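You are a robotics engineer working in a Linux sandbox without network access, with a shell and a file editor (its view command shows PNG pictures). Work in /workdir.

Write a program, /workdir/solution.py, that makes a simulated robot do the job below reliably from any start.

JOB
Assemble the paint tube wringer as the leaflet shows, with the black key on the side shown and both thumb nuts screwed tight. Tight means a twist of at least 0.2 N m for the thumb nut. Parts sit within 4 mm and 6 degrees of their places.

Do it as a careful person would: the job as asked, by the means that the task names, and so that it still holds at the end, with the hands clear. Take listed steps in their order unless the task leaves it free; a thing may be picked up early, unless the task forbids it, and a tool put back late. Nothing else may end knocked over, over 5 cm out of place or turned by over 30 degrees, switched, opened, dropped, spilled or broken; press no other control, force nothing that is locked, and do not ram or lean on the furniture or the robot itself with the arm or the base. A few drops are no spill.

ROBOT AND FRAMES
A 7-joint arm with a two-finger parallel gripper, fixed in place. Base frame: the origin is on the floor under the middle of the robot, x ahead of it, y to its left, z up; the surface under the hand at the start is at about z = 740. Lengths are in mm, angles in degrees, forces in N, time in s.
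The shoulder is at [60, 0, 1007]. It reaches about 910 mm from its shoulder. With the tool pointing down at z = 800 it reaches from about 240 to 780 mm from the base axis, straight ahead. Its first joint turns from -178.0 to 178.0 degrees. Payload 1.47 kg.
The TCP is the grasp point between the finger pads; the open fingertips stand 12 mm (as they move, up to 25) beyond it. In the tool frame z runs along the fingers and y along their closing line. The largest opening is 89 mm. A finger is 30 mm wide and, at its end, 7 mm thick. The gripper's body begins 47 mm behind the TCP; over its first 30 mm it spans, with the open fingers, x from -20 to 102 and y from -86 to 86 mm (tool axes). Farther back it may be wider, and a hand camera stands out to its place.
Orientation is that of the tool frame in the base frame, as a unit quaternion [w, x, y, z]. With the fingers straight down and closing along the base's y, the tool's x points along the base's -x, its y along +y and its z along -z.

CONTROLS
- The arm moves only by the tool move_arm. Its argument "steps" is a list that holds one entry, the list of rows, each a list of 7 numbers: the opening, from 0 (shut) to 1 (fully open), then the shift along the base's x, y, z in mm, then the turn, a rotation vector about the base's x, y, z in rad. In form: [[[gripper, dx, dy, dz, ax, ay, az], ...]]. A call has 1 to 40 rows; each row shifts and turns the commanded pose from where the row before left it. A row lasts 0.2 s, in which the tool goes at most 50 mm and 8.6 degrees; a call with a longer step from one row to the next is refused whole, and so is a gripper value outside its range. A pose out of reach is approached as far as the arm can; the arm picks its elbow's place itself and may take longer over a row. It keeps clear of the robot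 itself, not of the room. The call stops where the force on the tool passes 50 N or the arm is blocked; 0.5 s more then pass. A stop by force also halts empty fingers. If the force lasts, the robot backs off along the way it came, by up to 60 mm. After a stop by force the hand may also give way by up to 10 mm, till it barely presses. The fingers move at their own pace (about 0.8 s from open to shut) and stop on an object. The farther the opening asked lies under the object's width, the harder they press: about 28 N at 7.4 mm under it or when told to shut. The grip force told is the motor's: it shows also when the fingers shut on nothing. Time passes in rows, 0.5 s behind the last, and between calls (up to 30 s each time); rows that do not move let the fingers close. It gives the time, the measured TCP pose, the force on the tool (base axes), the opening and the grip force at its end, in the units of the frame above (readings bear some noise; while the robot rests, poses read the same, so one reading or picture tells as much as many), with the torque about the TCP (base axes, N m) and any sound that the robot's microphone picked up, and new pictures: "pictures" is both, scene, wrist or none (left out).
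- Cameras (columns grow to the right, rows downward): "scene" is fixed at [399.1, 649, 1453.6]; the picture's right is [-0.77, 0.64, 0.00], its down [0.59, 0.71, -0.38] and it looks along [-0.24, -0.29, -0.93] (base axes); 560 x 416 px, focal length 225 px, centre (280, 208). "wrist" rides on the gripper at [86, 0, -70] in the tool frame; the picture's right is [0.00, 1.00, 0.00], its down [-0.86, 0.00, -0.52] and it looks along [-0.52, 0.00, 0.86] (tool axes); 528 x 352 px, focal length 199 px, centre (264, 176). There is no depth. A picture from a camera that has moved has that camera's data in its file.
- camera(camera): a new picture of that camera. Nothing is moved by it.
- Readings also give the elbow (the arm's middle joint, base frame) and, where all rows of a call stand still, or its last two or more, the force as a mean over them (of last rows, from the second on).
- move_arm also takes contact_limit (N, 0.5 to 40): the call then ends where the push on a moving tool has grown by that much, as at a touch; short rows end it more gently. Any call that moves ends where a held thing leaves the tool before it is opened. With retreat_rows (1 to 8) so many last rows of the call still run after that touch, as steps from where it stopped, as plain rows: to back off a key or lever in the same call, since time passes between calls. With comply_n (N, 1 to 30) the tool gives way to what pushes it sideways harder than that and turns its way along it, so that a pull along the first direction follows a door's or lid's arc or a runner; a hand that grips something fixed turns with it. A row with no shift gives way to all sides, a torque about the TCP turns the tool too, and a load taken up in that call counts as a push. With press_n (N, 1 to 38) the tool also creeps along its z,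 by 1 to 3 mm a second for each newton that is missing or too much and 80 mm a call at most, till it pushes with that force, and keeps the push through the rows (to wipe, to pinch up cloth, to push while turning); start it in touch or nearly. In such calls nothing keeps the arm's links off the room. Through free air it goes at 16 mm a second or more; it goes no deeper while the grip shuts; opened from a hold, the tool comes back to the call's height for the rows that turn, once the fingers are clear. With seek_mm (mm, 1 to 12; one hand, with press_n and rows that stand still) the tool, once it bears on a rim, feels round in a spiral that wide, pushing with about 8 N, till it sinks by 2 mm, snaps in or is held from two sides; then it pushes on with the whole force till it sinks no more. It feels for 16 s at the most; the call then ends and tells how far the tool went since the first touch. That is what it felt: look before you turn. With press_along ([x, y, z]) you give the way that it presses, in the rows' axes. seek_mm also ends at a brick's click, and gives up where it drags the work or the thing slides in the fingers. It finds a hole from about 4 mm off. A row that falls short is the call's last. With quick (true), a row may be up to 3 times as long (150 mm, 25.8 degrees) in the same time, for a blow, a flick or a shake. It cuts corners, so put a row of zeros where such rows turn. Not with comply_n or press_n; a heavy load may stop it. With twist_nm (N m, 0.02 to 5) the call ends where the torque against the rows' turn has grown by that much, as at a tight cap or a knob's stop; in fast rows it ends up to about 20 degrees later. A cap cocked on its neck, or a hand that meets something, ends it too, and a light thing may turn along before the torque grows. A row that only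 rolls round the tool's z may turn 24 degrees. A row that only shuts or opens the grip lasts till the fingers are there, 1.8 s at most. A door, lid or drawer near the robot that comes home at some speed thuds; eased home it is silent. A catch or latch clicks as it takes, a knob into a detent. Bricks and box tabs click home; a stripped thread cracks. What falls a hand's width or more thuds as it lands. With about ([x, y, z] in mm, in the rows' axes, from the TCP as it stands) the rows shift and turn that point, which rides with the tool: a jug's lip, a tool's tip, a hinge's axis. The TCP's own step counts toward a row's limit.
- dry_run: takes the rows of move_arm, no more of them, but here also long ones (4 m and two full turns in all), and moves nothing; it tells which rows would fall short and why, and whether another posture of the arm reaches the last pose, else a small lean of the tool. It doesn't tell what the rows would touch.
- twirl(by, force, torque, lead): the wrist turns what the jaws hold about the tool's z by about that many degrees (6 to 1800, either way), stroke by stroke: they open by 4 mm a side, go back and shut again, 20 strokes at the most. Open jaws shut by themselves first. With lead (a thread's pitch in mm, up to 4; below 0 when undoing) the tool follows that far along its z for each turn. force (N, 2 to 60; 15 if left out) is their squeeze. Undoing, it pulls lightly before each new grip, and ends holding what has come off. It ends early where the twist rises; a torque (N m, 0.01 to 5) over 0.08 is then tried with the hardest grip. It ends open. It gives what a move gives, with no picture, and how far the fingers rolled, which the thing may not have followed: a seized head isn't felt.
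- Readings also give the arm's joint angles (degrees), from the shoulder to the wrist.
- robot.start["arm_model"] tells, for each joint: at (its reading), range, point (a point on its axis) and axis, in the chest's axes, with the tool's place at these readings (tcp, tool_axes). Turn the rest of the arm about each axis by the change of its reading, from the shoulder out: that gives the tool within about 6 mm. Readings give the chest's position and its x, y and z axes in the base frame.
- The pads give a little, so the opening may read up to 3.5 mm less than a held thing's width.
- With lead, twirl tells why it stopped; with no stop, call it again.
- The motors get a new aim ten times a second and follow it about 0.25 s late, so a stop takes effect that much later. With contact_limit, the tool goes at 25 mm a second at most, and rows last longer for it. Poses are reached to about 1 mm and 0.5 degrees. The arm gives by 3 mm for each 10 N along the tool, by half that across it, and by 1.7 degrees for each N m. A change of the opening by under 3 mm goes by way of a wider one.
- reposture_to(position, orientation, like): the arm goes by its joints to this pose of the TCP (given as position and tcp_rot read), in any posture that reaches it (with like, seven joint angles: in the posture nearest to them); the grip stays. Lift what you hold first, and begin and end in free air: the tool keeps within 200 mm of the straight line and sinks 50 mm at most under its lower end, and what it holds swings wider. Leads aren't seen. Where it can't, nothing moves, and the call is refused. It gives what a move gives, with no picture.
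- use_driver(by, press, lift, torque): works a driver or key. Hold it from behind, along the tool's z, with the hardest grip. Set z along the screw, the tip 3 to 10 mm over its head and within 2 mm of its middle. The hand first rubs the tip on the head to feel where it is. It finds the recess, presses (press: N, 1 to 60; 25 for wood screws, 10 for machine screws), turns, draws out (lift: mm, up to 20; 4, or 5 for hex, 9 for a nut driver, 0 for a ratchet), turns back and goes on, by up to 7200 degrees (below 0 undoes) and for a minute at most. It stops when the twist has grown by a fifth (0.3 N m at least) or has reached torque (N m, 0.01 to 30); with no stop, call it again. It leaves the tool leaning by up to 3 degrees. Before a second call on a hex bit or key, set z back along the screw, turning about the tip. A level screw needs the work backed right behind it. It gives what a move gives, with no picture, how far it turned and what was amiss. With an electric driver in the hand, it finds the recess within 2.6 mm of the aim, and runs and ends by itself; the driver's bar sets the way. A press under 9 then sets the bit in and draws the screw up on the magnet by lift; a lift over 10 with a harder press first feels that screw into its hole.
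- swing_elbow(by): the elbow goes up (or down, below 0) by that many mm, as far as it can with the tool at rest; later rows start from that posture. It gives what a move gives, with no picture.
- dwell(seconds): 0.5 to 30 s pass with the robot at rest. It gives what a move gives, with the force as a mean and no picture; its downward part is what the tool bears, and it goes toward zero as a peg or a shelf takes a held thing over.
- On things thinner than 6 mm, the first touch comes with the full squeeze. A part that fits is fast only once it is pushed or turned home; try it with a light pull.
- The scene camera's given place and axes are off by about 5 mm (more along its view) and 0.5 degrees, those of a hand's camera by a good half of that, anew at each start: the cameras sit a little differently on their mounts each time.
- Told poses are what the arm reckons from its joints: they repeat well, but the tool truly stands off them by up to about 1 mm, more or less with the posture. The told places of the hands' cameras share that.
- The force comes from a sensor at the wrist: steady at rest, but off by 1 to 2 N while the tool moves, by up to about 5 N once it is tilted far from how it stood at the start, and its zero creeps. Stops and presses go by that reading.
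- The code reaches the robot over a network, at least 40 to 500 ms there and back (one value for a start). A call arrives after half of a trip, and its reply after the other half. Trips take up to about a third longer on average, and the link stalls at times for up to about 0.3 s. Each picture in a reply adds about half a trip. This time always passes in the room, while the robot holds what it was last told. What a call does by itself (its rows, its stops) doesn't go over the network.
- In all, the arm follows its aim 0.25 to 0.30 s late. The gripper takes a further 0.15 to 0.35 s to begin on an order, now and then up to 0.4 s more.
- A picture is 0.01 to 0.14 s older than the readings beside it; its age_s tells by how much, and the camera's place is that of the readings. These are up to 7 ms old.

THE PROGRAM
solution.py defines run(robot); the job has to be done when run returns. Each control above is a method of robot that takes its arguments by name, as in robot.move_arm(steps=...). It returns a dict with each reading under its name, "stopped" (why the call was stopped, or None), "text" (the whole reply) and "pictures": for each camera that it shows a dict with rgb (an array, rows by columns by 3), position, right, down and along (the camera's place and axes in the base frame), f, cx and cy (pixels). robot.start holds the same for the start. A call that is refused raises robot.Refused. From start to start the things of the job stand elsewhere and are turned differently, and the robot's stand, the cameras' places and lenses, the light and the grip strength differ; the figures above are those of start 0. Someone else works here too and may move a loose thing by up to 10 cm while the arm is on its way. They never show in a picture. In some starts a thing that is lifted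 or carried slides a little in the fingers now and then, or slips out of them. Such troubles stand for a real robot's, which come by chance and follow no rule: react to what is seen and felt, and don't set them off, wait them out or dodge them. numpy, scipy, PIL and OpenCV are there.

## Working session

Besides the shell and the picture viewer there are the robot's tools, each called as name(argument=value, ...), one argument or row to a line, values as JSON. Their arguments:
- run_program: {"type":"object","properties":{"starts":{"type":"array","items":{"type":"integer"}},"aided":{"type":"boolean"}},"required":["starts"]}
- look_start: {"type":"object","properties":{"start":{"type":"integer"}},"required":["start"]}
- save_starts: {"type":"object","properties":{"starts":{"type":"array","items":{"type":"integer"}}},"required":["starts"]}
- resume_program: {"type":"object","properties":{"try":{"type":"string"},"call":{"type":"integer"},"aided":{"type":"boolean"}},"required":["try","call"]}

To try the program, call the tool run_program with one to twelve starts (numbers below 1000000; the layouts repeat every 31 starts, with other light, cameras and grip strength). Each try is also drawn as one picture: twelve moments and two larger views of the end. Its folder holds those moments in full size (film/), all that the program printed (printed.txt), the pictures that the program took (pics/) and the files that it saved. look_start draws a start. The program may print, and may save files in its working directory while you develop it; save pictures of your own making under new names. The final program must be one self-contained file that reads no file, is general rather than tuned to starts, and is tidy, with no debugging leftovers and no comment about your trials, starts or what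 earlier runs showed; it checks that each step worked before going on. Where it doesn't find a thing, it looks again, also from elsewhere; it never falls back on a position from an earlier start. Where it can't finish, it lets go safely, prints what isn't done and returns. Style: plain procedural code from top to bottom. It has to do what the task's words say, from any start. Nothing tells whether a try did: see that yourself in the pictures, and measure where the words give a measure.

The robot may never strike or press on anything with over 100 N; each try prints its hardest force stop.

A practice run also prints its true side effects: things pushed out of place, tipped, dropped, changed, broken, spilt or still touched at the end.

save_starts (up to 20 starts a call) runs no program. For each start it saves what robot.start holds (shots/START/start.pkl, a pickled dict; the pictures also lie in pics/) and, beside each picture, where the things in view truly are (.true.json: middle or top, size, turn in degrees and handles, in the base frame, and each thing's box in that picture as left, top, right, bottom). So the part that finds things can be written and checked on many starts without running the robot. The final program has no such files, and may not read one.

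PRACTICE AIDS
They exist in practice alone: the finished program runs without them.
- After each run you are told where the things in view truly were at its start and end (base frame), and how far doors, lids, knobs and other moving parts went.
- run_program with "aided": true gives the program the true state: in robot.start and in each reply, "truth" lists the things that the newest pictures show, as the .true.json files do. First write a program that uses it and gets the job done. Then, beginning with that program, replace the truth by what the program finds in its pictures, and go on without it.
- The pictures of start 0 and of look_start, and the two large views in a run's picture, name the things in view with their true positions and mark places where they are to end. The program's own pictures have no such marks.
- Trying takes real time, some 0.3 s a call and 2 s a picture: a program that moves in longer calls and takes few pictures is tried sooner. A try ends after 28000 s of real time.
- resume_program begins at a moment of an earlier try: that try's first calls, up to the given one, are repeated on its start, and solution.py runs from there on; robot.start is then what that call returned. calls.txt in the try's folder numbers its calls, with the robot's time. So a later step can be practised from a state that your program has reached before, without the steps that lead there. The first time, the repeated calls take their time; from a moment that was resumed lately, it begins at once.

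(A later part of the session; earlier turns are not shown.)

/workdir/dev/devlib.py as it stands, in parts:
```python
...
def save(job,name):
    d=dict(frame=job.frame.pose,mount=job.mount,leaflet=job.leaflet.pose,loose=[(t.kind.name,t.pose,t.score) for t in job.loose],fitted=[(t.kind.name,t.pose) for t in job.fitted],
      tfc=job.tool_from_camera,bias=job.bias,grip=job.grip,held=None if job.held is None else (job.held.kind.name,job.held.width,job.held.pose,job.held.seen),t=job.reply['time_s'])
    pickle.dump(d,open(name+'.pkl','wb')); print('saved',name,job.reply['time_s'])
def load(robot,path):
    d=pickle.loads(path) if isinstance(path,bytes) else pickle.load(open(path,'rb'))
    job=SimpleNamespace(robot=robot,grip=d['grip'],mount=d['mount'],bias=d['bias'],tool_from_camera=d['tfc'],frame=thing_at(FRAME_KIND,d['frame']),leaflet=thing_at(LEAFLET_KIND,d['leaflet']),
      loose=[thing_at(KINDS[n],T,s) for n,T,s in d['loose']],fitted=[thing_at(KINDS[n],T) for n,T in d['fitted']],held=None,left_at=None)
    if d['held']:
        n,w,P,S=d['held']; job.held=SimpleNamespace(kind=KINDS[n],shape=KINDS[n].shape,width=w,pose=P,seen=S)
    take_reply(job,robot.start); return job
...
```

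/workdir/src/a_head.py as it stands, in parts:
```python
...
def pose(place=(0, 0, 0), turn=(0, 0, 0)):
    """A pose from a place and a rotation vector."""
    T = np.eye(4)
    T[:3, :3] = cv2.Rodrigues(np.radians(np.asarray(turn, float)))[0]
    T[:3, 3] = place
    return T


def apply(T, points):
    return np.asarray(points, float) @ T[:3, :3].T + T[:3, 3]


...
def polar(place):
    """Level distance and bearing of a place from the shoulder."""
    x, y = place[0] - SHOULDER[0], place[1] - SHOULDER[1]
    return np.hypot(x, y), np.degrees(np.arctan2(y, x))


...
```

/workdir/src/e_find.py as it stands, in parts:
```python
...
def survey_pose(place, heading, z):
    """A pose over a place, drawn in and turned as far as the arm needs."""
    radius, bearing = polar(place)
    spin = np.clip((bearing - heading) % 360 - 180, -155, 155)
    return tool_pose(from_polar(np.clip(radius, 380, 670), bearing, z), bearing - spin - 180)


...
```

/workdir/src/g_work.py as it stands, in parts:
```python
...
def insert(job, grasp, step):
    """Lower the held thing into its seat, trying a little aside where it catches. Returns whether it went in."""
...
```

run_program(
  starts=[62,63,64,65,66,67,68,69,70,71,72,73],
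  aided=false,
)

```text
start 62: the program ran to its end; ended at 930 s after 355 calls; force stops 0; side effects: none; picture: runs/034_start62/film.png
truly, at the start (base frame, mm): rimmed roller middle [175.0, 421.0, 767.0], turned -61.0 degrees; key roller middle [248.0, 446.0, 767.0], turned -61.0 degrees; bearing block middle [500.0, 393.0, 756.0], turned 59.0 degrees; bearing block middle [563.0, 80.0, 756.0], turned 146.0 degrees; bridge plate middle [536.0, 168.0, 752.0], turned -126.0 degrees; thumb nut middle [575.0, 369.0, 747.0], turned 88.0 degrees; thumb nut middle [408.0, 120.0, 747.0], turned -71.0 degrees; roller cradle middle [208.0, 439.0, 754.0], turned -61.0 degrees
truly, at the end (base frame, mm): rimmed roller middle [441.0, 334.0, 775.0], turned -46.0 degrees; key roller middle [449.0, 326.0, 801.0], turned -45.0 degrees; bearing block middle [405.0, 371.0, 822.0], turned 136.0 degrees; bridge plate middle [439.0, 335.0, 852.0], turned -45.0 degrees; thumb nut middle [464.0, 287.0, 853.0], turned 61.0 degrees; thumb nut middle [417.0, 382.0, 853.0], turned -64.0 degrees; roller cradle middle [208.0, 439.0, 754.0], turned -61.0 degrees; leaflet middle [667.0, 516.0, 873.0], turned -48.0 degrees; lake canvas middle [121.0, 639.0, 751.0], turned 45.0 degrees; mountain canvas middle [179.0, 697.0, 751.0], turned -135.0 degrees; cloud canvas middle [63.0, 581.0, 751.0], turned -45.0 degrees
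The wringer is assembled and both thumb nuts are tight.

start 63: the program ran to its end; ended at 1078 s after 388 calls; force stops 0; side effects: none; picture: runs/034_start63/film.png
truly, at the start (base frame, mm): rimmed roller middle [242.0, 745.0, 767.0], turned -42.0 degrees; key roller middle [303.0, 793.0, 767.0], turned -42.0 degrees; bearing block middle [267.0, 454.0, 756.0], turned -145.0 degrees; bearing block middle [381.0, 645.0, 756.0], turned 178.0 degrees; bridge plate middle [547.0, 478.0, 752.0], turned -173.0 degrees; thumb nut middle [316.0, 416.0, 747.0], turned 25.0 degrees; thumb nut middle [374.0, 480.0, 747.0], turned -117.0 degrees
truly, at the end (base frame, mm): rimmed roller middle [334.0, 583.0, 775.0], turned -45.0 degrees; key roller middle [342.0, 573.0, 801.0], turned -45.0 degrees; bridge plate middle [333.0, 582.0, 852.0], turned 135.0 degrees; thumb nut middle [311.0, 629.0, 853.0], turned -21.0 degrees; thumb nut middle [358.0, 535.0, 853.0], turned -139.0 degrees; roller cradle middle [268.0, 774.0, 754.0], turned -42.0 degrees; leaflet middle [532.0, 783.0, 873.0], turned -42.0 degrees; lake canvas middle [15.0, 887.0, 751.0], turned 45.0 degrees; mountain canvas middle [73.0, 945.0, 751.0], turned -135.0 degrees; cloud canvas middle [-43.0, 829.0, 751.0], turned -45.0 degrees
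The wringer is assembled and both thumb nuts are tight.

start 64: the program ran to its end; ended at 882 s after 352 calls; force stops 0; side effects: none; picture: runs/034_start64/film.png
truly, at the start (base frame, mm): rimmed roller middle [105.0, 436.0, 767.0], turned -41.0 degrees; key roller middle [165.0, 484.0, 767.0], turned -41.0 degrees; bearing block middle [476.0, 209.0, 756.0], turned 118.0 degrees; bearing block middle [417.0, 496.0, 756.0], turned 122.0 degrees; bridge plate middle [445.0, 309.0, 752.0], turned -146.0 degrees; thumb nut middle [346.0, 210.0, 747.0], turned -144.0 degrees; thumb nut middle [485.0, 414.0, 747.0], turned -158.0 degrees
truly, at the end (base frame, mm): rimmed roller middle [335.0, 440.0, 775.0], turned -45.0 degrees; key roller middle [343.0, 433.0, 801.0], turned -45.0 degrees; bearing block middle [299.0, 477.0, 822.0], turned 134.0 degrees; bridge plate middle [333.0, 441.0, 852.0], turned -45.0 degrees; thumb nut middle [311.0, 488.0, 853.0], turned -133.0 degrees; thumb nut middle [358.0, 393.0, 853.0], turned -165.0 degrees; roller cradle middle [130.0, 464.0, 754.0], turned -41.0 degrees; leaflet middle [477.0, 730.0, 873.0], turned -52.0 degrees; lake canvas middle [15.0, 745.0, 751.0], turned 45.0 degrees; mountain canvas middle [73.0, 803.0, 751.0], turned -135.0 degrees; cloud canvas middle [-43.0, 687.0, 751.0], turned -45.0 degrees
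The wringer is assembled and both thumb nuts are tight.

start 65: the program ran to its end; ended at 756 s after 338 calls; force stops 0; side effects: none; picture: runs/034_start65/film.png
truly, at the start (base frame, mm): rimmed roller middle [81.0, 478.0, 767.0], turned -57.0 degrees; key roller middle [152.0, 508.0, 767.0], turned -57.0 degrees; bearing block middle [560.0, 281.0, 756.0], turned -101.0 degrees; bearing block middle [341.0, 594.0, 756.0], turned 76.0 degrees; bridge plate middle [415.0, 213.0, 752.0], turned 168.0 degrees; thumb nut middle [467.0, 483.0, 747.0], turned 163.0 degrees; thumb nut middle [197.0, 339.0, 747.0], turned 138.0 degrees
truly, at the end (base frame, mm): rimmed roller middle [334.0, 441.0, 775.0], turned -45.0 degrees; key roller middle [342.0, 432.0, 801.0], turned -45.0 degrees; bridge plate middle [333.0, 441.0, 852.0], turned 135.0 degrees; thumb nut middle [358.0, 393.0, 853.0], turned 138.0 degrees; thumb nut middle [311.0, 488.0, 853.0], turned 115.0 degrees; roller cradle middle [113.0, 499.0, 754.0], turned -57.0 degrees; leaflet middle [510.0, 671.0, 873.0], turned -48.0 degrees; lake canvas middle [15.0, 745.0, 751.0], turned 45.0 degrees; mountain canvas middle [73.0, 803.0, 751.0], turned -135.0 degrees; cloud canvas middle [-43.0, 687.0, 751.0], turned -45.0 degrees
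The wringer is assembled and both thumb nuts are tight.

start 66: the program ran to its end; ended at 819 s after 324 calls; force stops 0; side effects: none; picture: runs/034_start66/film.png
truly, at the start (base frame, mm): rimmed roller middle [110.0, 496.0, 767.0], turned -64.0 degrees; key roller middle [184.0, 518.0, 767.0], turned -64.0 degrees; bearing block middle [526.0, 266.0, 756.0], turned 111.0 degrees; bearing block middle [280.0, 289.0, 756.0], turned 170.0 degrees; bridge plate middle [610.0, 248.0, 752.0], turned -149.0 degrees; thumb nut middle [478.0, 294.0, 747.0], turned 15.0 degrees; thumb nut middle [382.0, 257.0, 747.0], turned 37.0 degrees; leaflet middle [489.0, 664.0, 873.0], turned -63.0 degrees; roller cradle middle [144.0, 513.0, 754.0], turned -64.0 degrees
truly, at the end (base frame, mm): rimmed roller middle [370.0, 405.0, 775.0], turned -45.0 degrees; key roller middle [378.0, 396.0, 801.0], turned -45.0 degrees; bridge plate middle [369.0, 406.0, 852.0], turned -45.0 degrees; thumb nut middle [346.0, 453.0, 853.0], turned 20.0 degrees; thumb nut middle [393.0, 358.0, 853.0], turned 25.0 degrees; leaflet middle [489.0, 664.0, 873.0], turned -63.0 degrees; roller cradle middle [144.0, 513.0, 754.0], turned -64.0 degrees; lake canvas middle [51.0, 710.0, 751.0], turned 45.0 degrees; mountain canvas middle [109.0, 768.0, 751.0], turned -135.0 degrees
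The wringer is assembled and both thumb nuts are tight.

start 67: the program ran to its end; ended at 810 s after 359 calls; force stops 0; side effects: none; picture: runs/034_start67/film.png
truly, at the start (base frame, mm): rimmed roller middle [133.0, 612.0, 767.0], turned -24.0 degrees; key roller middle [176.0, 676.0, 767.0], turned -24.0 degrees; bearing block middle [356.0, 514.0, 756.0], turned -138.0 degrees; bearing block middle [388.0, 340.0, 756.0], turned 149.0 degrees; bridge plate middle [448.0, 263.0, 752.0], turned -84.0 degrees; thumb nut middle [330.0, 347.0, 747.0], turned -139.0 degrees; thumb nut middle [406.0, 479.0, 747.0], turned -169.0 degrees; cloud canvas middle [-78.0, 723.0, 751.0], turned -45.0 degrees; roller cradle middle [149.0, 647.0, 754.0], turned -24.0 degrees
truly, at the end (base frame, mm): rimmed roller middle [299.0, 476.0, 775.0], turned -45.0 degrees; key roller middle [308.0, 467.0, 801.0], turned -45.0 degrees; bearing block middle [264.0, 512.0, 822.0], turned 135.0 degrees; bridge plate middle [299.0, 475.0, 852.0], turned -45.0 degrees; thumb nut middle [276.0, 523.0, 853.0], turned -146.0 degrees; thumb nut middle [322.0, 429.0, 853.0], turned 164.0 degrees; roller cradle middle [149.0, 647.0, 754.0], turned -24.0 degrees; leaflet middle [535.0, 622.0, 873.0], turned -31.0 degrees; lake canvas middle [-20.0, 781.0, 751.0], turned 45.0 degrees; mountain canvas middle [38.0, 839.0, 751.0], turned -135.0 degrees; cloud canvas middle [-78.0, 723.0, 751.0], turned -45.0 degrees
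The wringer is assembled and both thumb nuts are tight.

start 68: the program ran to its end; ended at 1044 s after 447 calls; force stops 0; side effects: none; picture: runs/034_start68/film.png
truly, at the start (base frame, mm): rimmed roller middle [604.0, 379.0, 767.0], turned -126.0 degrees; key roller middle [658.0, 323.0, 767.0], turned -126.0 degrees; bearing block middle [488.0, 65.0, 756.0], turned 83.0 degrees; bearing block middle [536.0, -31.0, 756.0], turned 25.0 degrees; bridge plate middle [636.0, -130.0, 752.0], turned 78.0 degrees; thumb nut middle [697.0, 171.0, 749.0], turned -48.0 degrees; thumb nut middle [733.0, 59.0, 747.0], turned -133.0 degrees; roller cradle middle [635.0, 356.0, 754.0], turned -126.0 degrees
truly, at the end (base frame, mm): rimmed roller middle [648.0, 125.0, 775.0], turned -90.0 degrees; key roller middle [648.0, 112.0, 801.0], turned -90.0 degrees; bearing block middle [648.0, 174.0, 822.0], turned 89.0 degrees; bridge plate middle [648.0, 126.0, 852.0], turned 90.0 degrees; thumb nut middle [631.0, 75.0, 853.0], turned -88.0 degrees; thumb nut middle [665.0, 175.0, 853.0], turned -142.0 degrees; roller cradle middle [635.0, 356.0, 754.0], turned -127.0 degrees; leaflet middle [911.0, 201.0, 873.0], turned -91.0 degrees; lake canvas middle [638.0, 566.0, 751.0], turned 0.0 degrees; mountain canvas middle [720.0, 566.0, 751.0], turned 180.0 degrees; cloud canvas middle [556.0, 566.0, 751.0], turned -90.0 degrees
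The wringer is assembled and both thumb nuts are tight.

start 69: the program ran to its end; ended at 777 s after 309 calls; force stops 0; side effects: none; picture: runs/034_start69/film.png
truly, at the start (base frame, mm): rimmed roller middle [198.0, 656.0, 767.0], turned -5.0 degrees; key roller middle [218.0, 730.0, 767.0], turned -5.0 degrees; bearing block middle [402.0, 363.0, 756.0], turned -133.0 degrees; bearing block middle [431.0, 588.0, 756.0], turned 57.0 degrees; bridge plate middle [496.0, 382.0, 752.0], turned -50.0 degrees; thumb nut middle [183.0, 521.0, 747.0], turned -67.0 degrees; thumb nut middle [410.0, 273.0, 747.0], turned 175.0 degrees
truly, at the end (base frame, mm): rimmed roller middle [334.0, 512.0, 775.0], turned -45.0 degrees; key roller middle [344.0, 502.0, 801.0], turned -45.0 degrees; bridge plate middle [334.0, 512.0, 852.0], turned -45.0 degrees; thumb nut middle [358.0, 464.0, 853.0], turned -107.0 degrees; thumb nut middle [311.0, 559.0, 853.0], turned -177.0 degrees; roller cradle middle [202.0, 693.0, 754.0], turned -5.0 degrees; leaflet middle [569.0, 667.0, 873.0], turned -40.0 degrees; lake canvas middle [15.0, 816.0, 751.0], turned 45.0 degrees; mountain canvas middle [73.0, 874.0, 751.0], turned -135.0 degrees; cloud canvas middle [-43.0, 758.0, 751.0], turned -45.0 degrees
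The wringer is assembled and both thumb nuts are tight.

start 70: the program ran to its end; ended at 902 s after 335 calls; force stops 0; side effects: none; picture: runs/034_start70/film.png
truly, at the start (base frame, mm): rimmed roller middle [204.0, 578.0, 767.0], turned -27.0 degrees; key roller middle [250.0, 640.0, 767.0], turned -27.0 degrees; bearing block middle [563.0, 306.0, 756.0], turned -23.0 degrees; bearing block middle [392.0, 283.0, 756.0], turned 91.0 degrees; bridge plate middle [563.0, 450.0, 752.0], turned -130.0 degrees; thumb nut middle [497.0, 634.0, 747.0], turned 34.0 degrees; thumb nut middle [287.0, 348.0, 747.0], turned -96.0 degrees
truly, at the end (base frame, mm): rimmed roller middle [405.0, 511.0, 775.0], turned -45.0 degrees; key roller middle [414.0, 502.0, 801.0], turned -45.0 degrees; bridge plate middle [404.0, 512.0, 852.0], turned -45.0 degrees; thumb nut middle [428.0, 464.0, 853.0], turned 7.0 degrees; thumb nut middle [382.0, 559.0, 853.0], turned -118.0 degrees; roller cradle middle [221.0, 612.0, 754.0], turned -27.0 degrees; leaflet middle [579.0, 759.0, 873.0], turned -44.0 degrees; lake canvas middle [86.0, 816.0, 751.0], turned 45.0 degrees; mountain canvas middle [144.0, 874.0, 751.0], turned -135.0 degrees; cloud canvas middle [28.0, 758.0, 751.0], turned -45.0 degrees
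The wringer is assembled and both thumb nuts are tight.

start 71: the program ran to its end; ended at 1329 s after 445 calls; force stops 0; side effects: none; picture: runs/034_start71/film.png
truly, at the start (base frame, mm): rimmed roller middle [220.0, 565.0, 767.0], turned -16.0 degrees; key roller middle [253.0, 635.0, 767.0], turned -16.0 degrees; bearing block middle [337.0, 405.0, 756.0], turned 109.0 degrees; bearing block middle [547.0, 639.0, 756.0], turned 5.0 degrees; bridge plate middle [516.0, 241.0, 752.0], turned -44.0 degrees; thumb nut middle [502.0, 605.0, 747.0], turned -121.0 degrees; thumb nut middle [471.0, 362.0, 747.0], turned -51.0 degrees
truly, at the end (base frame, mm): key roller middle [449.0, 538.0, 801.0], turned -45.0 degrees; bridge plate middle [440.0, 548.0, 852.0], turned -45.0 degrees; thumb nut middle [464.0, 499.0, 853.0], turned -144.0 degrees; thumb nut middle [417.0, 594.0, 853.0], turned -56.0 degrees; roller cradle middle [229.0, 599.0, 754.0], turned -17.0 degrees; leaflet middle [609.0, 801.0, 873.0], turned -54.0 degrees; lake canvas middle [117.0, 853.0, 751.0], turned 44.0 degrees; mountain canvas middle [179.0, 909.0, 751.0], turned -135.0 degrees; cloud canvas middle [63.0, 793.0, 751.0], turned -45.0 degrees
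The wringer is assembled and both thumb nuts are tight.

start 72: the program ran to its end; ended at 1073 s after 393 calls; force stops 0; side effects: none; picture: runs/034_start72/film.png
truly, at the start (base frame, mm): rimmed roller middle [134.0, 609.0, 767.0], turned -76.0 degrees; key roller middle [211.0, 615.0, 767.0], turned -76.0 degrees; bearing block middle [480.0, 439.0, 756.0], turned -155.0 degrees; bearing block middle [252.0, 486.0, 756.0], turned -139.0 degrees; bridge plate middle [611.0, 421.0, 752.0], turned 63.0 degrees; thumb nut middle [521.0, 579.0, 747.0], turned -6.0 degrees; thumb nut middle [470.0, 322.0, 747.0], turned -43.0 degrees; roller cradle middle [171.0, 618.0, 754.0], turned -76.0 degrees
truly, at the end (base frame, mm): rimmed roller middle [370.0, 546.0, 775.0], turned -45.0 degrees; key roller middle [378.0, 538.0, 801.0], turned -45.0 degrees; bridge plate middle [369.0, 548.0, 852.0], turned 135.0 degrees; thumb nut middle [393.0, 499.0, 853.0], turned 12.0 degrees; thumb nut middle [346.0, 594.0, 853.0], turned -29.0 degrees; roller cradle middle [171.0, 618.0, 754.0], turned -76.0 degrees; leaflet middle [548.0, 785.0, 873.0], turned -42.0 degrees; lake canvas middle [51.0, 851.0, 751.0], turned 45.0 degrees; mountain canvas middle [109.0, 909.0, 751.0], turned -135.0 degrees; cloud canvas middle [-7.0, 793.0, 751.0], turned -45.0 degrees
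The wringer is assembled and both thumb nuts are tight.

start 73: the program ran to its end; ended at 895 s after 345 calls; force stops 0; side effects: none; picture: runs/034_start73/film.png
truly, at the start (base frame, mm): rimmed roller middle [164.0, 631.0, 767.0], turned -67.0 degrees; key roller middle [239.0, 648.0, 767.0], turned -67.0 degrees; bearing block middle [493.0, 260.0, 756.0], turned 79.0 degrees; bearing block middle [308.0, 428.0, 756.0], turned 108.0 degrees; bridge plate middle [600.0, 479.0, 752.0], turned -136.0 degrees; thumb nut middle [535.0, 599.0, 747.0], turned -71.0 degrees; thumb nut middle [492.0, 416.0, 747.0], turned 77.0 degrees; roller cradle middle [199.0, 645.0, 754.0], turned -67.0 degrees
truly, at the end (base frame, mm): rimmed roller middle [441.0, 547.0, 775.0], turned -45.0 degrees; key roller middle [449.0, 538.0, 801.0], turned -45.0 degrees; bearing block middle [405.0, 582.0, 822.0], turned 135.0 degrees; bridge plate middle [439.0, 547.0, 852.0], turned -45.0 degrees; thumb nut middle [417.0, 594.0, 853.0], turned -78.0 degrees; thumb nut middle [464.0, 499.0, 853.0], turned 55.0 degrees; roller cradle middle [199.0, 646.0, 754.0], turned -67.0 degrees; leaflet middle [631.0, 773.0, 873.0], turned -39.0 degrees; lake canvas middle [122.0, 851.0, 751.0], turned 45.0 degrees; mountain canvas middle [180.0, 909.0, 751.0], turned -135.0 degrees; cloud canvas middle [64.0, 793.0, 751.0], turned -45.0 degrees
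The wringer is assembled and both thumb nuts are tight.
```

```bash
cd /workdir; cmp solution.py runs/034_start62/solution.py && echo same; ls runs/034_start62 runs/034_start62/film; ls runs/034_start62/pics | tail -5; tail -25 runs/034_start62/calls.txt | cut -c1-260
```

```text
same
runs/034_start62:
calls.txt
film
film.png
pics
printed.txt
solution.py

runs/034_start62/film:
00_0s.png
01_26s.png
02_90s.png
03_144s.png
04_185s.png
05_232s.png
06_306s.png
07_385s.png
08_479s.png
09_595s.png
10_780s.png
11_930s.png
371_wrist.png
399_wrist.json
399_wrist.png
401_wrist.json
401_wrist.png
331 843.3 s move_arm
332 845.2 s move_arm
333 846.9 s move_arm
334 852.4 s move_arm
335 856.7 s move_arm
336 862.0 s move_arm
337 866.3 s move_arm
338 872.2 s move_arm
339 876.5 s move_arm
340 882.6 s move_arm
341 886.9 s move_arm
342 892.2 s move_arm
343 893.7 s move_arm
344 896.8 s move_arm
345 897.9 s move_arm
346 899.0 s move_arm
347 900.1 s move_arm
348 901.2 s move_arm
349 916.6 s twirl
350 918.1 s move_arm
351 919.8 s move_arm
352 922.9 s move_arm
353 924.0 s move_arm
354 928.4 s move_arm
355 929.5 s move_arm
```

View /workdir/runs/034_start71/film.png

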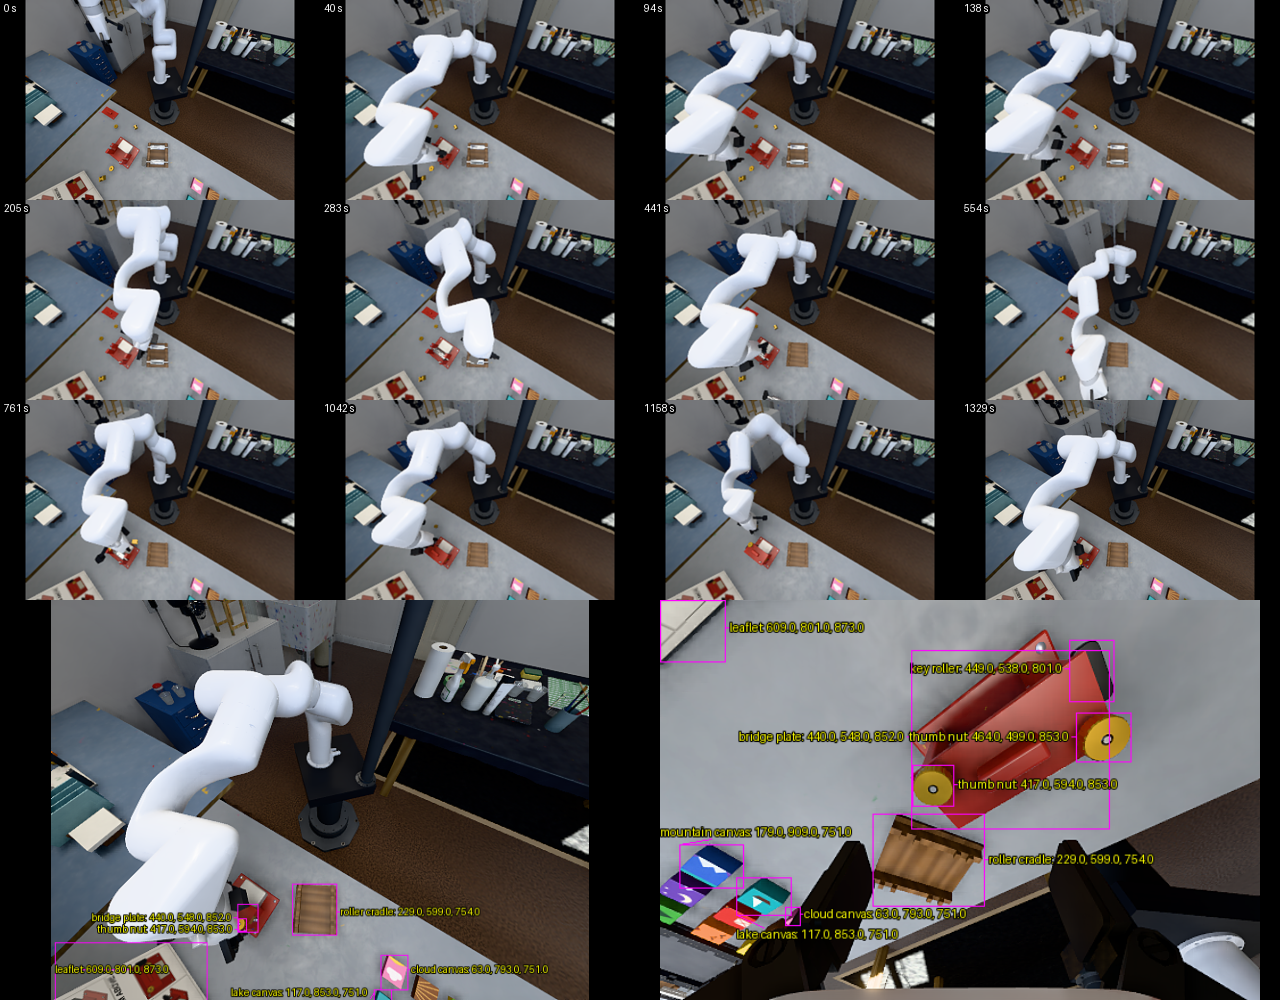

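```bash
cd /workdir && ls runs/034_start71/pics | wc -l; ls runs/034_start71/pics | head -8; cat runs/034_start71/pics/$(ls runs/034_start71/pics | grep wrist.json | sed -n 20p); echo; head -12 runs/034_start71/calls.txt; cat runs/034_start71/printed.txt; for s in 62 63 64 65 66 67 68 69 70 71 72 73; do echo $s pics $(ls runs/034_start$s/pics/*wrist.png | wc -l) twirls $(grep -c twirl runs/034_start$s/calls.txt) repost $(grep -c reposture runs/034_start$s/calls.txt); done; cat dev/sheet.py
```

```text
264
000_scene.json
000_scene.png
000_wrist.json
000_wrist.png
006_wrist.json
006_wrist.png
008_wrist.json
008_wrist.png
{"position": [506.6, 608.3, 989.9], "right": [0.7051, -0.7091, -0.0002], "down": [-0.607, -0.6038, 0.5168], "along": [-0.3666, -0.3644, -0.8561], "f": 198.6, "cx": 264.0, "cy": 176.0, "age_s": 0.029}
1 3.1 s move_arm
2 7.7 s reposture_to
3 14.3 s move_arm
4 15.4 s move_arm
5 18.2 s move_arm
6 19.2 s move_arm
7 22.1 s move_arm
8 23.2 s move_arm
9 26.2 s move_arm
10 27.3 s move_arm
11 31.5 s move_arm
12 32.5 s move_arm
The wringer is assembled and both thumb nuts are tight.
62 pics 86 twirls 7 repost 0
63 pics 103 twirls 4 repost 0
64 pics 90 twirls 6 repost 0
65 pics 86 twirls 2 repost 0
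66 pics 86 twirls 3 repost 0
67 pics 87 twirls 7 repost 0
68 pics 124 twirls 2 repost 0
69 pics 81 twirls 3 repost 0
70 pics 84 twirls 7 repost 1
71 pics 131 twirls 3 repost 1
72 pics 107 twirls 3 repost 0
73 pics 92 twirls 4 repost 0
import sys, numpy as np
from PIL import Image, ImageDraw
# usage: sheet.py out scale cols files...
out=sys.argv[1]; sc=float(sys.argv[2]); cols=int(sys.argv[3]); fs=sys.argv[4:]
ims=[Image.open(f).convert('RGB') for f in fs]
w=max(i.width for i in ims); h=max(i.height for i in ims)
W,H=int(w*sc),int(h*sc)
rows=(len(ims)+cols-1)//cols
o=Image.new('RGB',(W*cols,H*rows))
for k,(i,f) in enumerate(zip(ims,fs)):
    j=i.resize((int(i.width*sc),int(i.height*sc)),Image.LANCZOS)
    ImageDraw.Draw(j).text((3,3),f.split('/')[-1],fill=(255,255,0))
    o.paste(j,((k%cols)*W,(k//cols)*H))
o.save(out)
```

```bash
cd /workdir && cat > dev/v1.py <<'E'
# usage: v1.py RUN start:x,y,yaw ...   -> crops of the pictures taken when the second block is inspected, and at the end
import sys,glob,json,numpy as np
from PIL import Image, ImageDraw
sys.path.insert(0,'/workdir'); import solution as S
run=sys.argv[1]; tiles=[]
for a in sys.argv[2:]:
    s,r=a.split(':'); x,y,yaw=map(float,r.split(','))
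    F=S.pose((x,y,740),(0,0,yaw)); seat=S.apply(F,(-50,0,81.5))
    want=[S.survey_pose(seat,S.polar(seat)[1]+d,S.TRAVEL_Z) for d in(-130,130)]
    fs=sorted(glob.glob(f'runs/{run}_start{s}/pics/*_wrist.json'),key=lambda f:int(f.split('/')[-1].split('_')[0])); hit=[]
    for f in fs:
        j=json.load(open(f)); d,al=np.array(j['down']),np.array(j['along'])
        X=-.856*d-.517*al; Z=-.517*d+.856*al; p=np.array(j['position'])-86*X+70*Z
        if any(np.linalg.norm(p-w[:3,3])<6 and X@w[:3,0]>.995 for w in want): hit.append(f)
    print(s,[h.split('/')[-1][:3] for h in hit])
    for f in hit[-1:]+fs[-1:]:
        j=json.load(open(f)); q=S.apply(F,(8,0,85))-j['position']; u=j['cx']+j['f']*(q@j['right'])/(q@j['along']); v=j['cy']+j['f']*(q@j['down'])/(q@j['along'])
        im=Image.open(f[:-4]+'png').convert('RGB').crop((int(u-125),int(v-125),int(u+125),int(v+125)))
        ImageDraw.Draw(im).text((3,3),s+' '+f.split('/')[-1][:3],fill=(255,255,0)); tiles.append(im)
o=Image.new('RGB',(250*6,250*((len(tiles)+5)//6)))
for k,t in enumerate(tiles): o.paste(t,(k%6*250,k//6*250))
o.save('dev/a.png')
E
python3 dev/v1.py 034 62:440.5,335,-45 63:334,582,-45 64:334,441,-45 65:334,441,-45 66:370,405,-45 67:299,476,-45 68:648,125,-90 69:334,512,-45 70:405,511,-45 71:440.5,547,-45 72:370,547,-45 73:440.5,547,-45
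```

```text
62 ['181', '183']
63 ['224', '226']
64 ['167', '170']
65 ['202', '204']
66 ['187', '189']
67 ['188', '190']
68 ['277', '279']
69 ['168', '171']
70 ['166', '169']
71 ['333', '335', '453', '455', '495', '497']
72 ['164', '166']
73 ['212', '214', '340', '342', '388', '390']
```

View /workdir/dev/a.png

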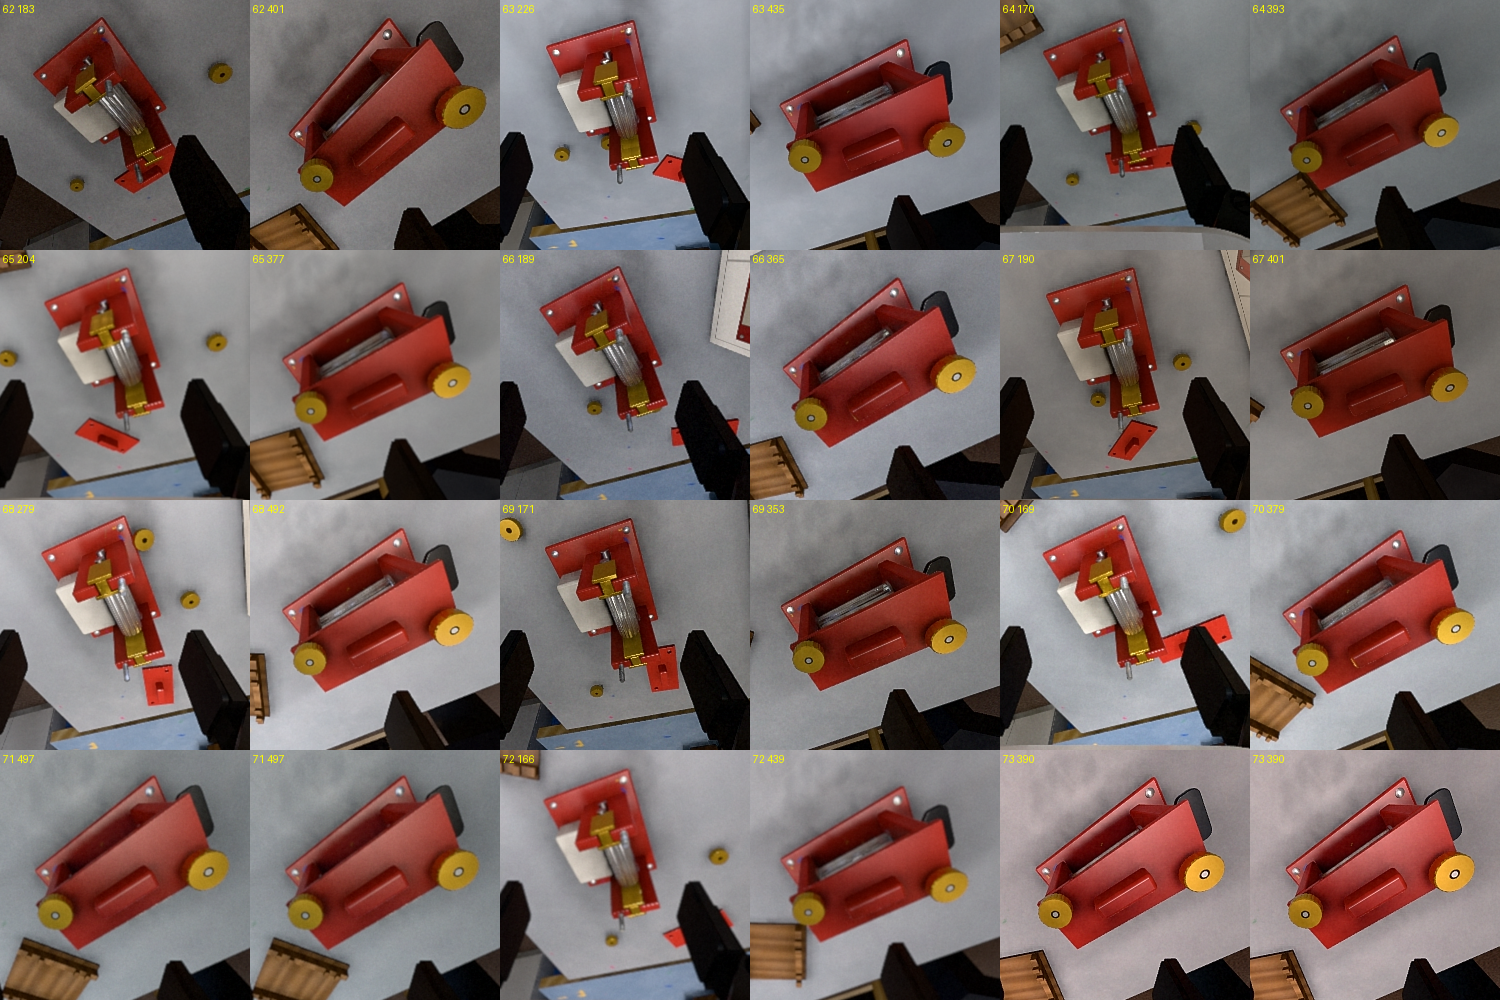

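```bash
cd /workdir && python3 - <<'E'
import glob,json,numpy as np
fs=sorted(glob.glob('runs/034_start71/pics/*_wrist.json'),key=lambda f:int(f.split('/')[-1].split('_')[0]))
print(' '.join(f"{f.split('/')[-1][:3]}({','.join(str(int(v)) for v in json.load(open(f))['position'])})" for f in fs[28:85]))
E
grep -h "twirl" runs/028_start*/printed.txt runs/022_start*/printed.txt | awk '{$NF="";$(NF-1)="";print}' | sort | uniq -c | sort -rn | head -20; grep -h "twirl\|==" runs/028_start38/printed.txt | tail -12
```

```text
097(301,542,908) 104(302,541,853) 107(301,541,900) 109(501,485,965) 117(527,554,989) 119(417,630,989) 122(159,529,989) 124(139,716,989) 126(255,635,989) 129(157,661,908) 136(158,660,853) 138(158,660,900) 144(244,550,989) 146(298,682,989) 148(391,580,990) 151(229,465,989) 154(263,728,989) 156(212,600,990) 159(345,469,988) 161(479,400,988) 163(334,335,988) 166(441,482,990) 168(559,547,989) 170(435,641,989) 172(233,688,989) 174(414,635,989) 177(308,538,989) 186(247,562,989) 188(320,668,989) 191(177,685,989) 200(191,691,989) 202(38,729,989) 205(94,591,989) 207(106,768,918) 215(105,800,874) 217(107,778,914) 219(415,597,1009) 229(416,630,989) 232(525,554,988) 234(529,524,989) 236(418,634,989) 238(396,488,989) 240(546,640,927) 247(545,667,879) 250(546,650,921) 252(496,532,990) 260(562,513,989) 262(459,597,988) 264(319,406,988) 266(404,523,988) 269(305,272,988) 271(417,432,903) 277(418,432,848) 279(418,432,896) 285(391,502,988) 287(478,420,988) 289(275,433,989)
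     24 twirl 0.3 the twist at the wrist rose to the torque asked for  
     16 twirl 0.3 None  
      9 twirl 0.26 the twist at the wrist rose to the torque asked for  
      8 twirl 0.23 None  
      7 twirl 0.26 None  
      3 twirl 0.23 the twist at the wrist rose to the torque asked for  
   == bridge plate 554.3
   == bridge plate 603.0
   == thumb nut 672.8
   == thumb nut 711.2
   == thumb nut 768.8
   == thumb nut 851.7
   twirl 0.3 the twist at the wrist rose to the torque asked for 10.0 -67.8
   == thumb nut 1031.3
   == thumb nut 1079.9
   == thumb nut 1117.2
   twirl 0.3 None 50.0 -22.9
   twirl 0.26 the twist at the wrist rose to the torque asked for 17.0 -56.6
```

```bash
cd /workdir && python3 dev/sheet.py dev/b.png 0.42 7 $(ls runs/034_start71/pics/*_wrist.png | sed -n 30,90p) runs/034_start71/pics/335_wrist.png runs/034_start73/pics/214_wrist.png
```

```text
(no output)
```

View /workdir/dev/b.png

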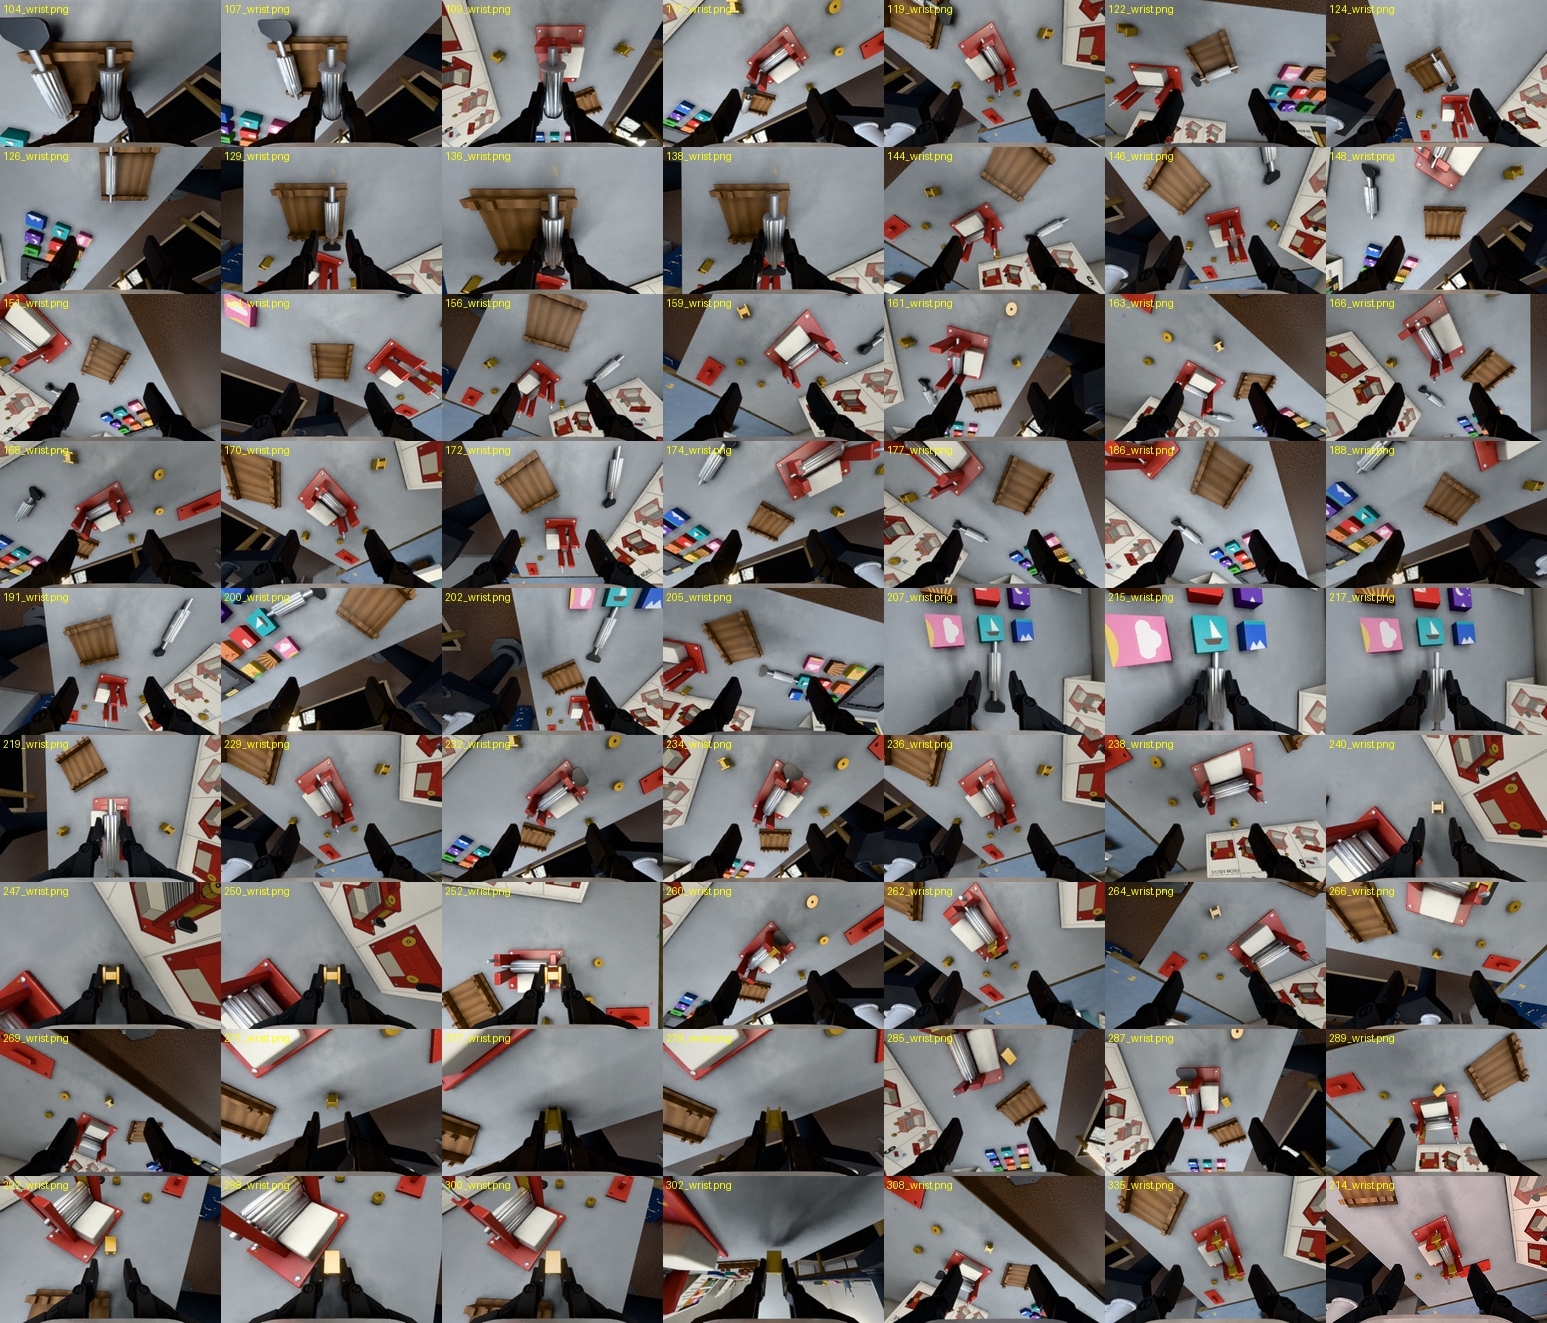

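```bash
cd /workdir && for f in runs/028_start*/printed.txt runs/022_start*/printed.txt runs/027*/printed.txt; do if grep -q "twirl 0.23" $f; then echo "## $f"; grep -h "twirl\|stroke\|sits\|== thumb" $f | awk '/stroke/{n++; last=$0; next} {if(n){print "   ["n" strokes] " substr(last,1,110); n=0} print substr($0,1,130)}' | grep -B4 -A4 "twirl 0.23" ; fi; done
```

```text
## runs/028_start49/printed.txt
   sits 0.74 [ 0.7   0.11  0.67  0.01 -0.17  0.  ] TRUE [ 0.3  0.3 -0.5] {'yaw': -165.0, 'tilt': 0}
   [2 strokes]    stroke stopped in row 6: the torque grew by the amount asked; the c -60.1 26.0 [-0.8, 1.4, 0.3] [-49.41  17
   twirl 0.3 None 50.0 -37.1
   twirl 0.26 None 50.0 -35.1
   twirl 0.23 None 50.0 -33.4
   twirl 0.23 None 50.0 -32.2
   sits 0.77 [ 0.45 -0.12  5.12  0.06 -0.17  0.  ] TRUE [0.3 0.3 4. ] {'yaw': -29.0, 'tilt': 0}
   [4 strokes]    stroke stopped in row 6: the torque grew by the amount asked; the c -56.5 26.0 [0.1, -0.3, -0.3] [-49.46  1
   twirl 0.3 None 50.0 -31.5
   twirl 0.26 None 50.0 -31.5
   twirl 0.23 None 50.0 -31.4
   twirl 0.23 None 50.0 -30.9
   sits 0.73 [ 0.6   0.06  2.03 -0.02 -0.39 -0.  ] TRUE [0.3 0.3 1. ] {'yaw': -135.0, 'tilt': 0}
   [1 strokes]    stroke stopped in row 4: the torque grew by the amount asked; the c -98.0 25.5 [-1.3, 0.8, -0.2] [-49.56  1
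   twirl 0.3 None 50.0 -30.5
   twirl 0.26 None 50.0 -31.1
   twirl 0.23 None 50.0 -30.4
   twirl 0.23 None 50.0 -30.2
   sits 0.79 [ 0.62 -0.02  1.72  0.01 -0.17  0.  ] TRUE [0.3 0.3 0. ] {'yaw': -27.0, 'tilt': 0}
## runs/022_start16/printed.txt
   sits 0.84 [ 0.04  0.16  0.16 -0.24 -1.21 -0.04] TRUE [ 0.5  0.8 -0.5] {'yaw': 119.0, 'tilt': 0}
   [8 strokes]    stroke stopped in row 6: the torque grew by the amount asked; the c -72.0 25.2 [0.3, -0.4, -0.1] [ 49.46 -1
   twirl 0.3 None 50.0 -34.6
   twirl 0.26 None 50.0 -27.6
   twirl 0.23 the twist at the wrist rose to the torque asked for 1.0 -72.5
   sits 0.82 [-0.18 -0.05  0.53 -0.14 -0.17 -0.  ] TRUE [ 0.5  0.8 -0. ] {'yaw': 97.0, 'tilt': 0}
   == thumb nut 576.2
   sits 0.87 [-0.01  0.24  0.44  0.04 -0.92  0.01] TRUE [ 0.1  1.  -0.5] {'yaw': 165.0, 'tilt': 0}
   [8 strokes]    stroke stopped in row 5: the torque grew by the amount asked; the c -80.0 25.2 [-0.6, 0.9, 1.2] [-49.42  17
## runs/022_start19/printed.txt
   sits 0.86 [ 0.24  0.    0.51 -0.09  0.31  0.  ] TRUE [-0.1 -0.3 -0.5] {'yaw': 175.0, 'tilt': 0}
   [8 strokes]    stroke stopped in row 6: the torque grew by the amount asked; the c -62.9 25.6 [2.5, 2.1, -0.9] [ 49.76 -16
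   twirl 0.3 None 50.0 -19.7
   twirl 0.26 None 50.0 -15.4
   twirl 0.23 None 50.0 -18.6
   twirl 0.23 None 50.0 -16.9
   [1 strokes]    stroke stopped in row 2: the torque grew by the amount asked; the c -145.1 25.9 [0.7, 1.1, -0.9] [ 50.11 -1
   twirl 0.3 None 50.0 -17.0
   twirl 0.26 None 50.0 -15.8
   twirl 0.23 the twist at the wrist rose to the torque asked for 31.0 -32.7
   sits 0.94 [ 0.06 -0.08  0.58 -0.1   0.64  0.01] TRUE [-0.1 -0.3 -0. ] {'yaw': 146.0, 'tilt': 0}
   == thumb nut 678.6
   sits 0.9 [-0.04  0.17  0.59  0.04 -1.29  0.01] TRUE [-0.4 -0.2 -0.5] {'yaw': 71.0, 'tilt': 0}
   [8 strokes]    stroke stopped in row 5: the torque grew by the amount asked; the c -76.7 25.6 [-2.2, -1.3, 0.5] [-48.87  1
## runs/022_start9/printed.txt
   sits 0.81 [ 0.23 -0.06 -0.1  -0.12 -0.22 -0.  ] TRUE [ 0.  -0.6 -0.5] {'yaw': -105.0, 'tilt': 0}
   [8 strokes]    stroke stopped in row 5: the torque grew by the amount asked; the c -66.5 26.0 [0.1, 0.4, 0.3] [ 49.84 -16.
   twirl 0.3 None 50.0 -35.6
   twirl 0.26 None 50.0 -33.4
   twirl 0.23 the twist at the wrist rose to the torque asked for 17.0 -61.3
   sits 0.83 [ 0.22 -0.02  0.36 -0.18 -0.43 -0.01] TRUE [ 0.  -0.6 -0. ] {'yaw': -128.0, 'tilt': 0}
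   == thumb nut 716.3
   sits 0.91 [ 0.06 -0.13  0.29  0.06 -1.05  0.01] TRUE [-0.7 -0.5 -0.5] {'yaw': -36.0, 'tilt': 0}
   [8 strokes]    stroke stopped in row 5: the torque grew by the amount asked; the c -76.7 26.0 [0.1, -0.4, 0.4] [-48.9   17
```

```bash
cd /workdir && for s in 62 64 67 70; do echo "## $s"; awk '{t=$2; d=t-p; p=t; if($4=="twirl") printf "T(%.0f) ", d; else if (NR>170) printf "%s ", (d>3.9&&d<6.6)?"s":"."} END{print ""}' runs/034_start$s/calls.txt; done
```

```text
## 62
s . . . . . . . . . . s . s . s . s . s . . . . . . . . . . . . . . . . s . s . s . . . . . . . s s s s s s s s s s s s s s . . . . . . . T(17) . . . . . T(12) . . . . s . . . s . s . . . . . . . . . . . . . s . . . . . . . . s . s . . . . . . . . . s s s . . . . . . T(6) . . . . . T(7) . . . . . T(6) . . . . . T(6) . . . . s . s . . . . . . . s s s s s s s s s . . . . . . T(15) . . . . s . 
## 64
. . s . . . . . . . . . . s . . . . . . . . . . s . s . . . . . . . . . . . . . . . . . . . . . . . . . s . s . . . . . . . . . s s s s s s s s s s s . s s . . . . T(7) . . . . T(8) . . . . . T(13) . . . . s . . . s . s . . . . . . . . . . . . s . . . . . . . . . . . . . . . s . s . s . . . . . . . s s s s s s s s s s s s s s . . . . . . . T(15) . . . . . T(8) . . T(14) . . . . s . 
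## 67
. . . . . . . s . . . . . . . . . . . s . . . s . . . . . . . . . . . . . . . . . . . . . . . s . . . . . . . s s s . s s s s s s s s s s . . . . . . . T(14) . . . . . . . . . . . . . . . . . . . . . . . . . . . . . . . . . s . . . . . . . . s s s s s s s s s s s . . . . . . T(6) . . . . . T(6) . . . . . T(7) . . . . . T(7) . . . . . . s . . . . . . . s . . . . . . T(16) . . . . . T(12) . . . . . . 
## 70
. . . s . . . . . . . . . . . . . . . . . . . . . . s . . . . . . . . . s s s s s s . s . . . . T(6) . . . . . T(7) . . T(7) . . T(7) . . . . s . s . . . . . . . s s . s . . . . . . . T(16) . . . . . T(13) . . . . s . . . s . . . . . . . . . . . . . . . . . . . . . . . s . s . s . . . . . . . s s s s s s s s s s s s s s . . . . . . . T(15) . . . . s . 
```

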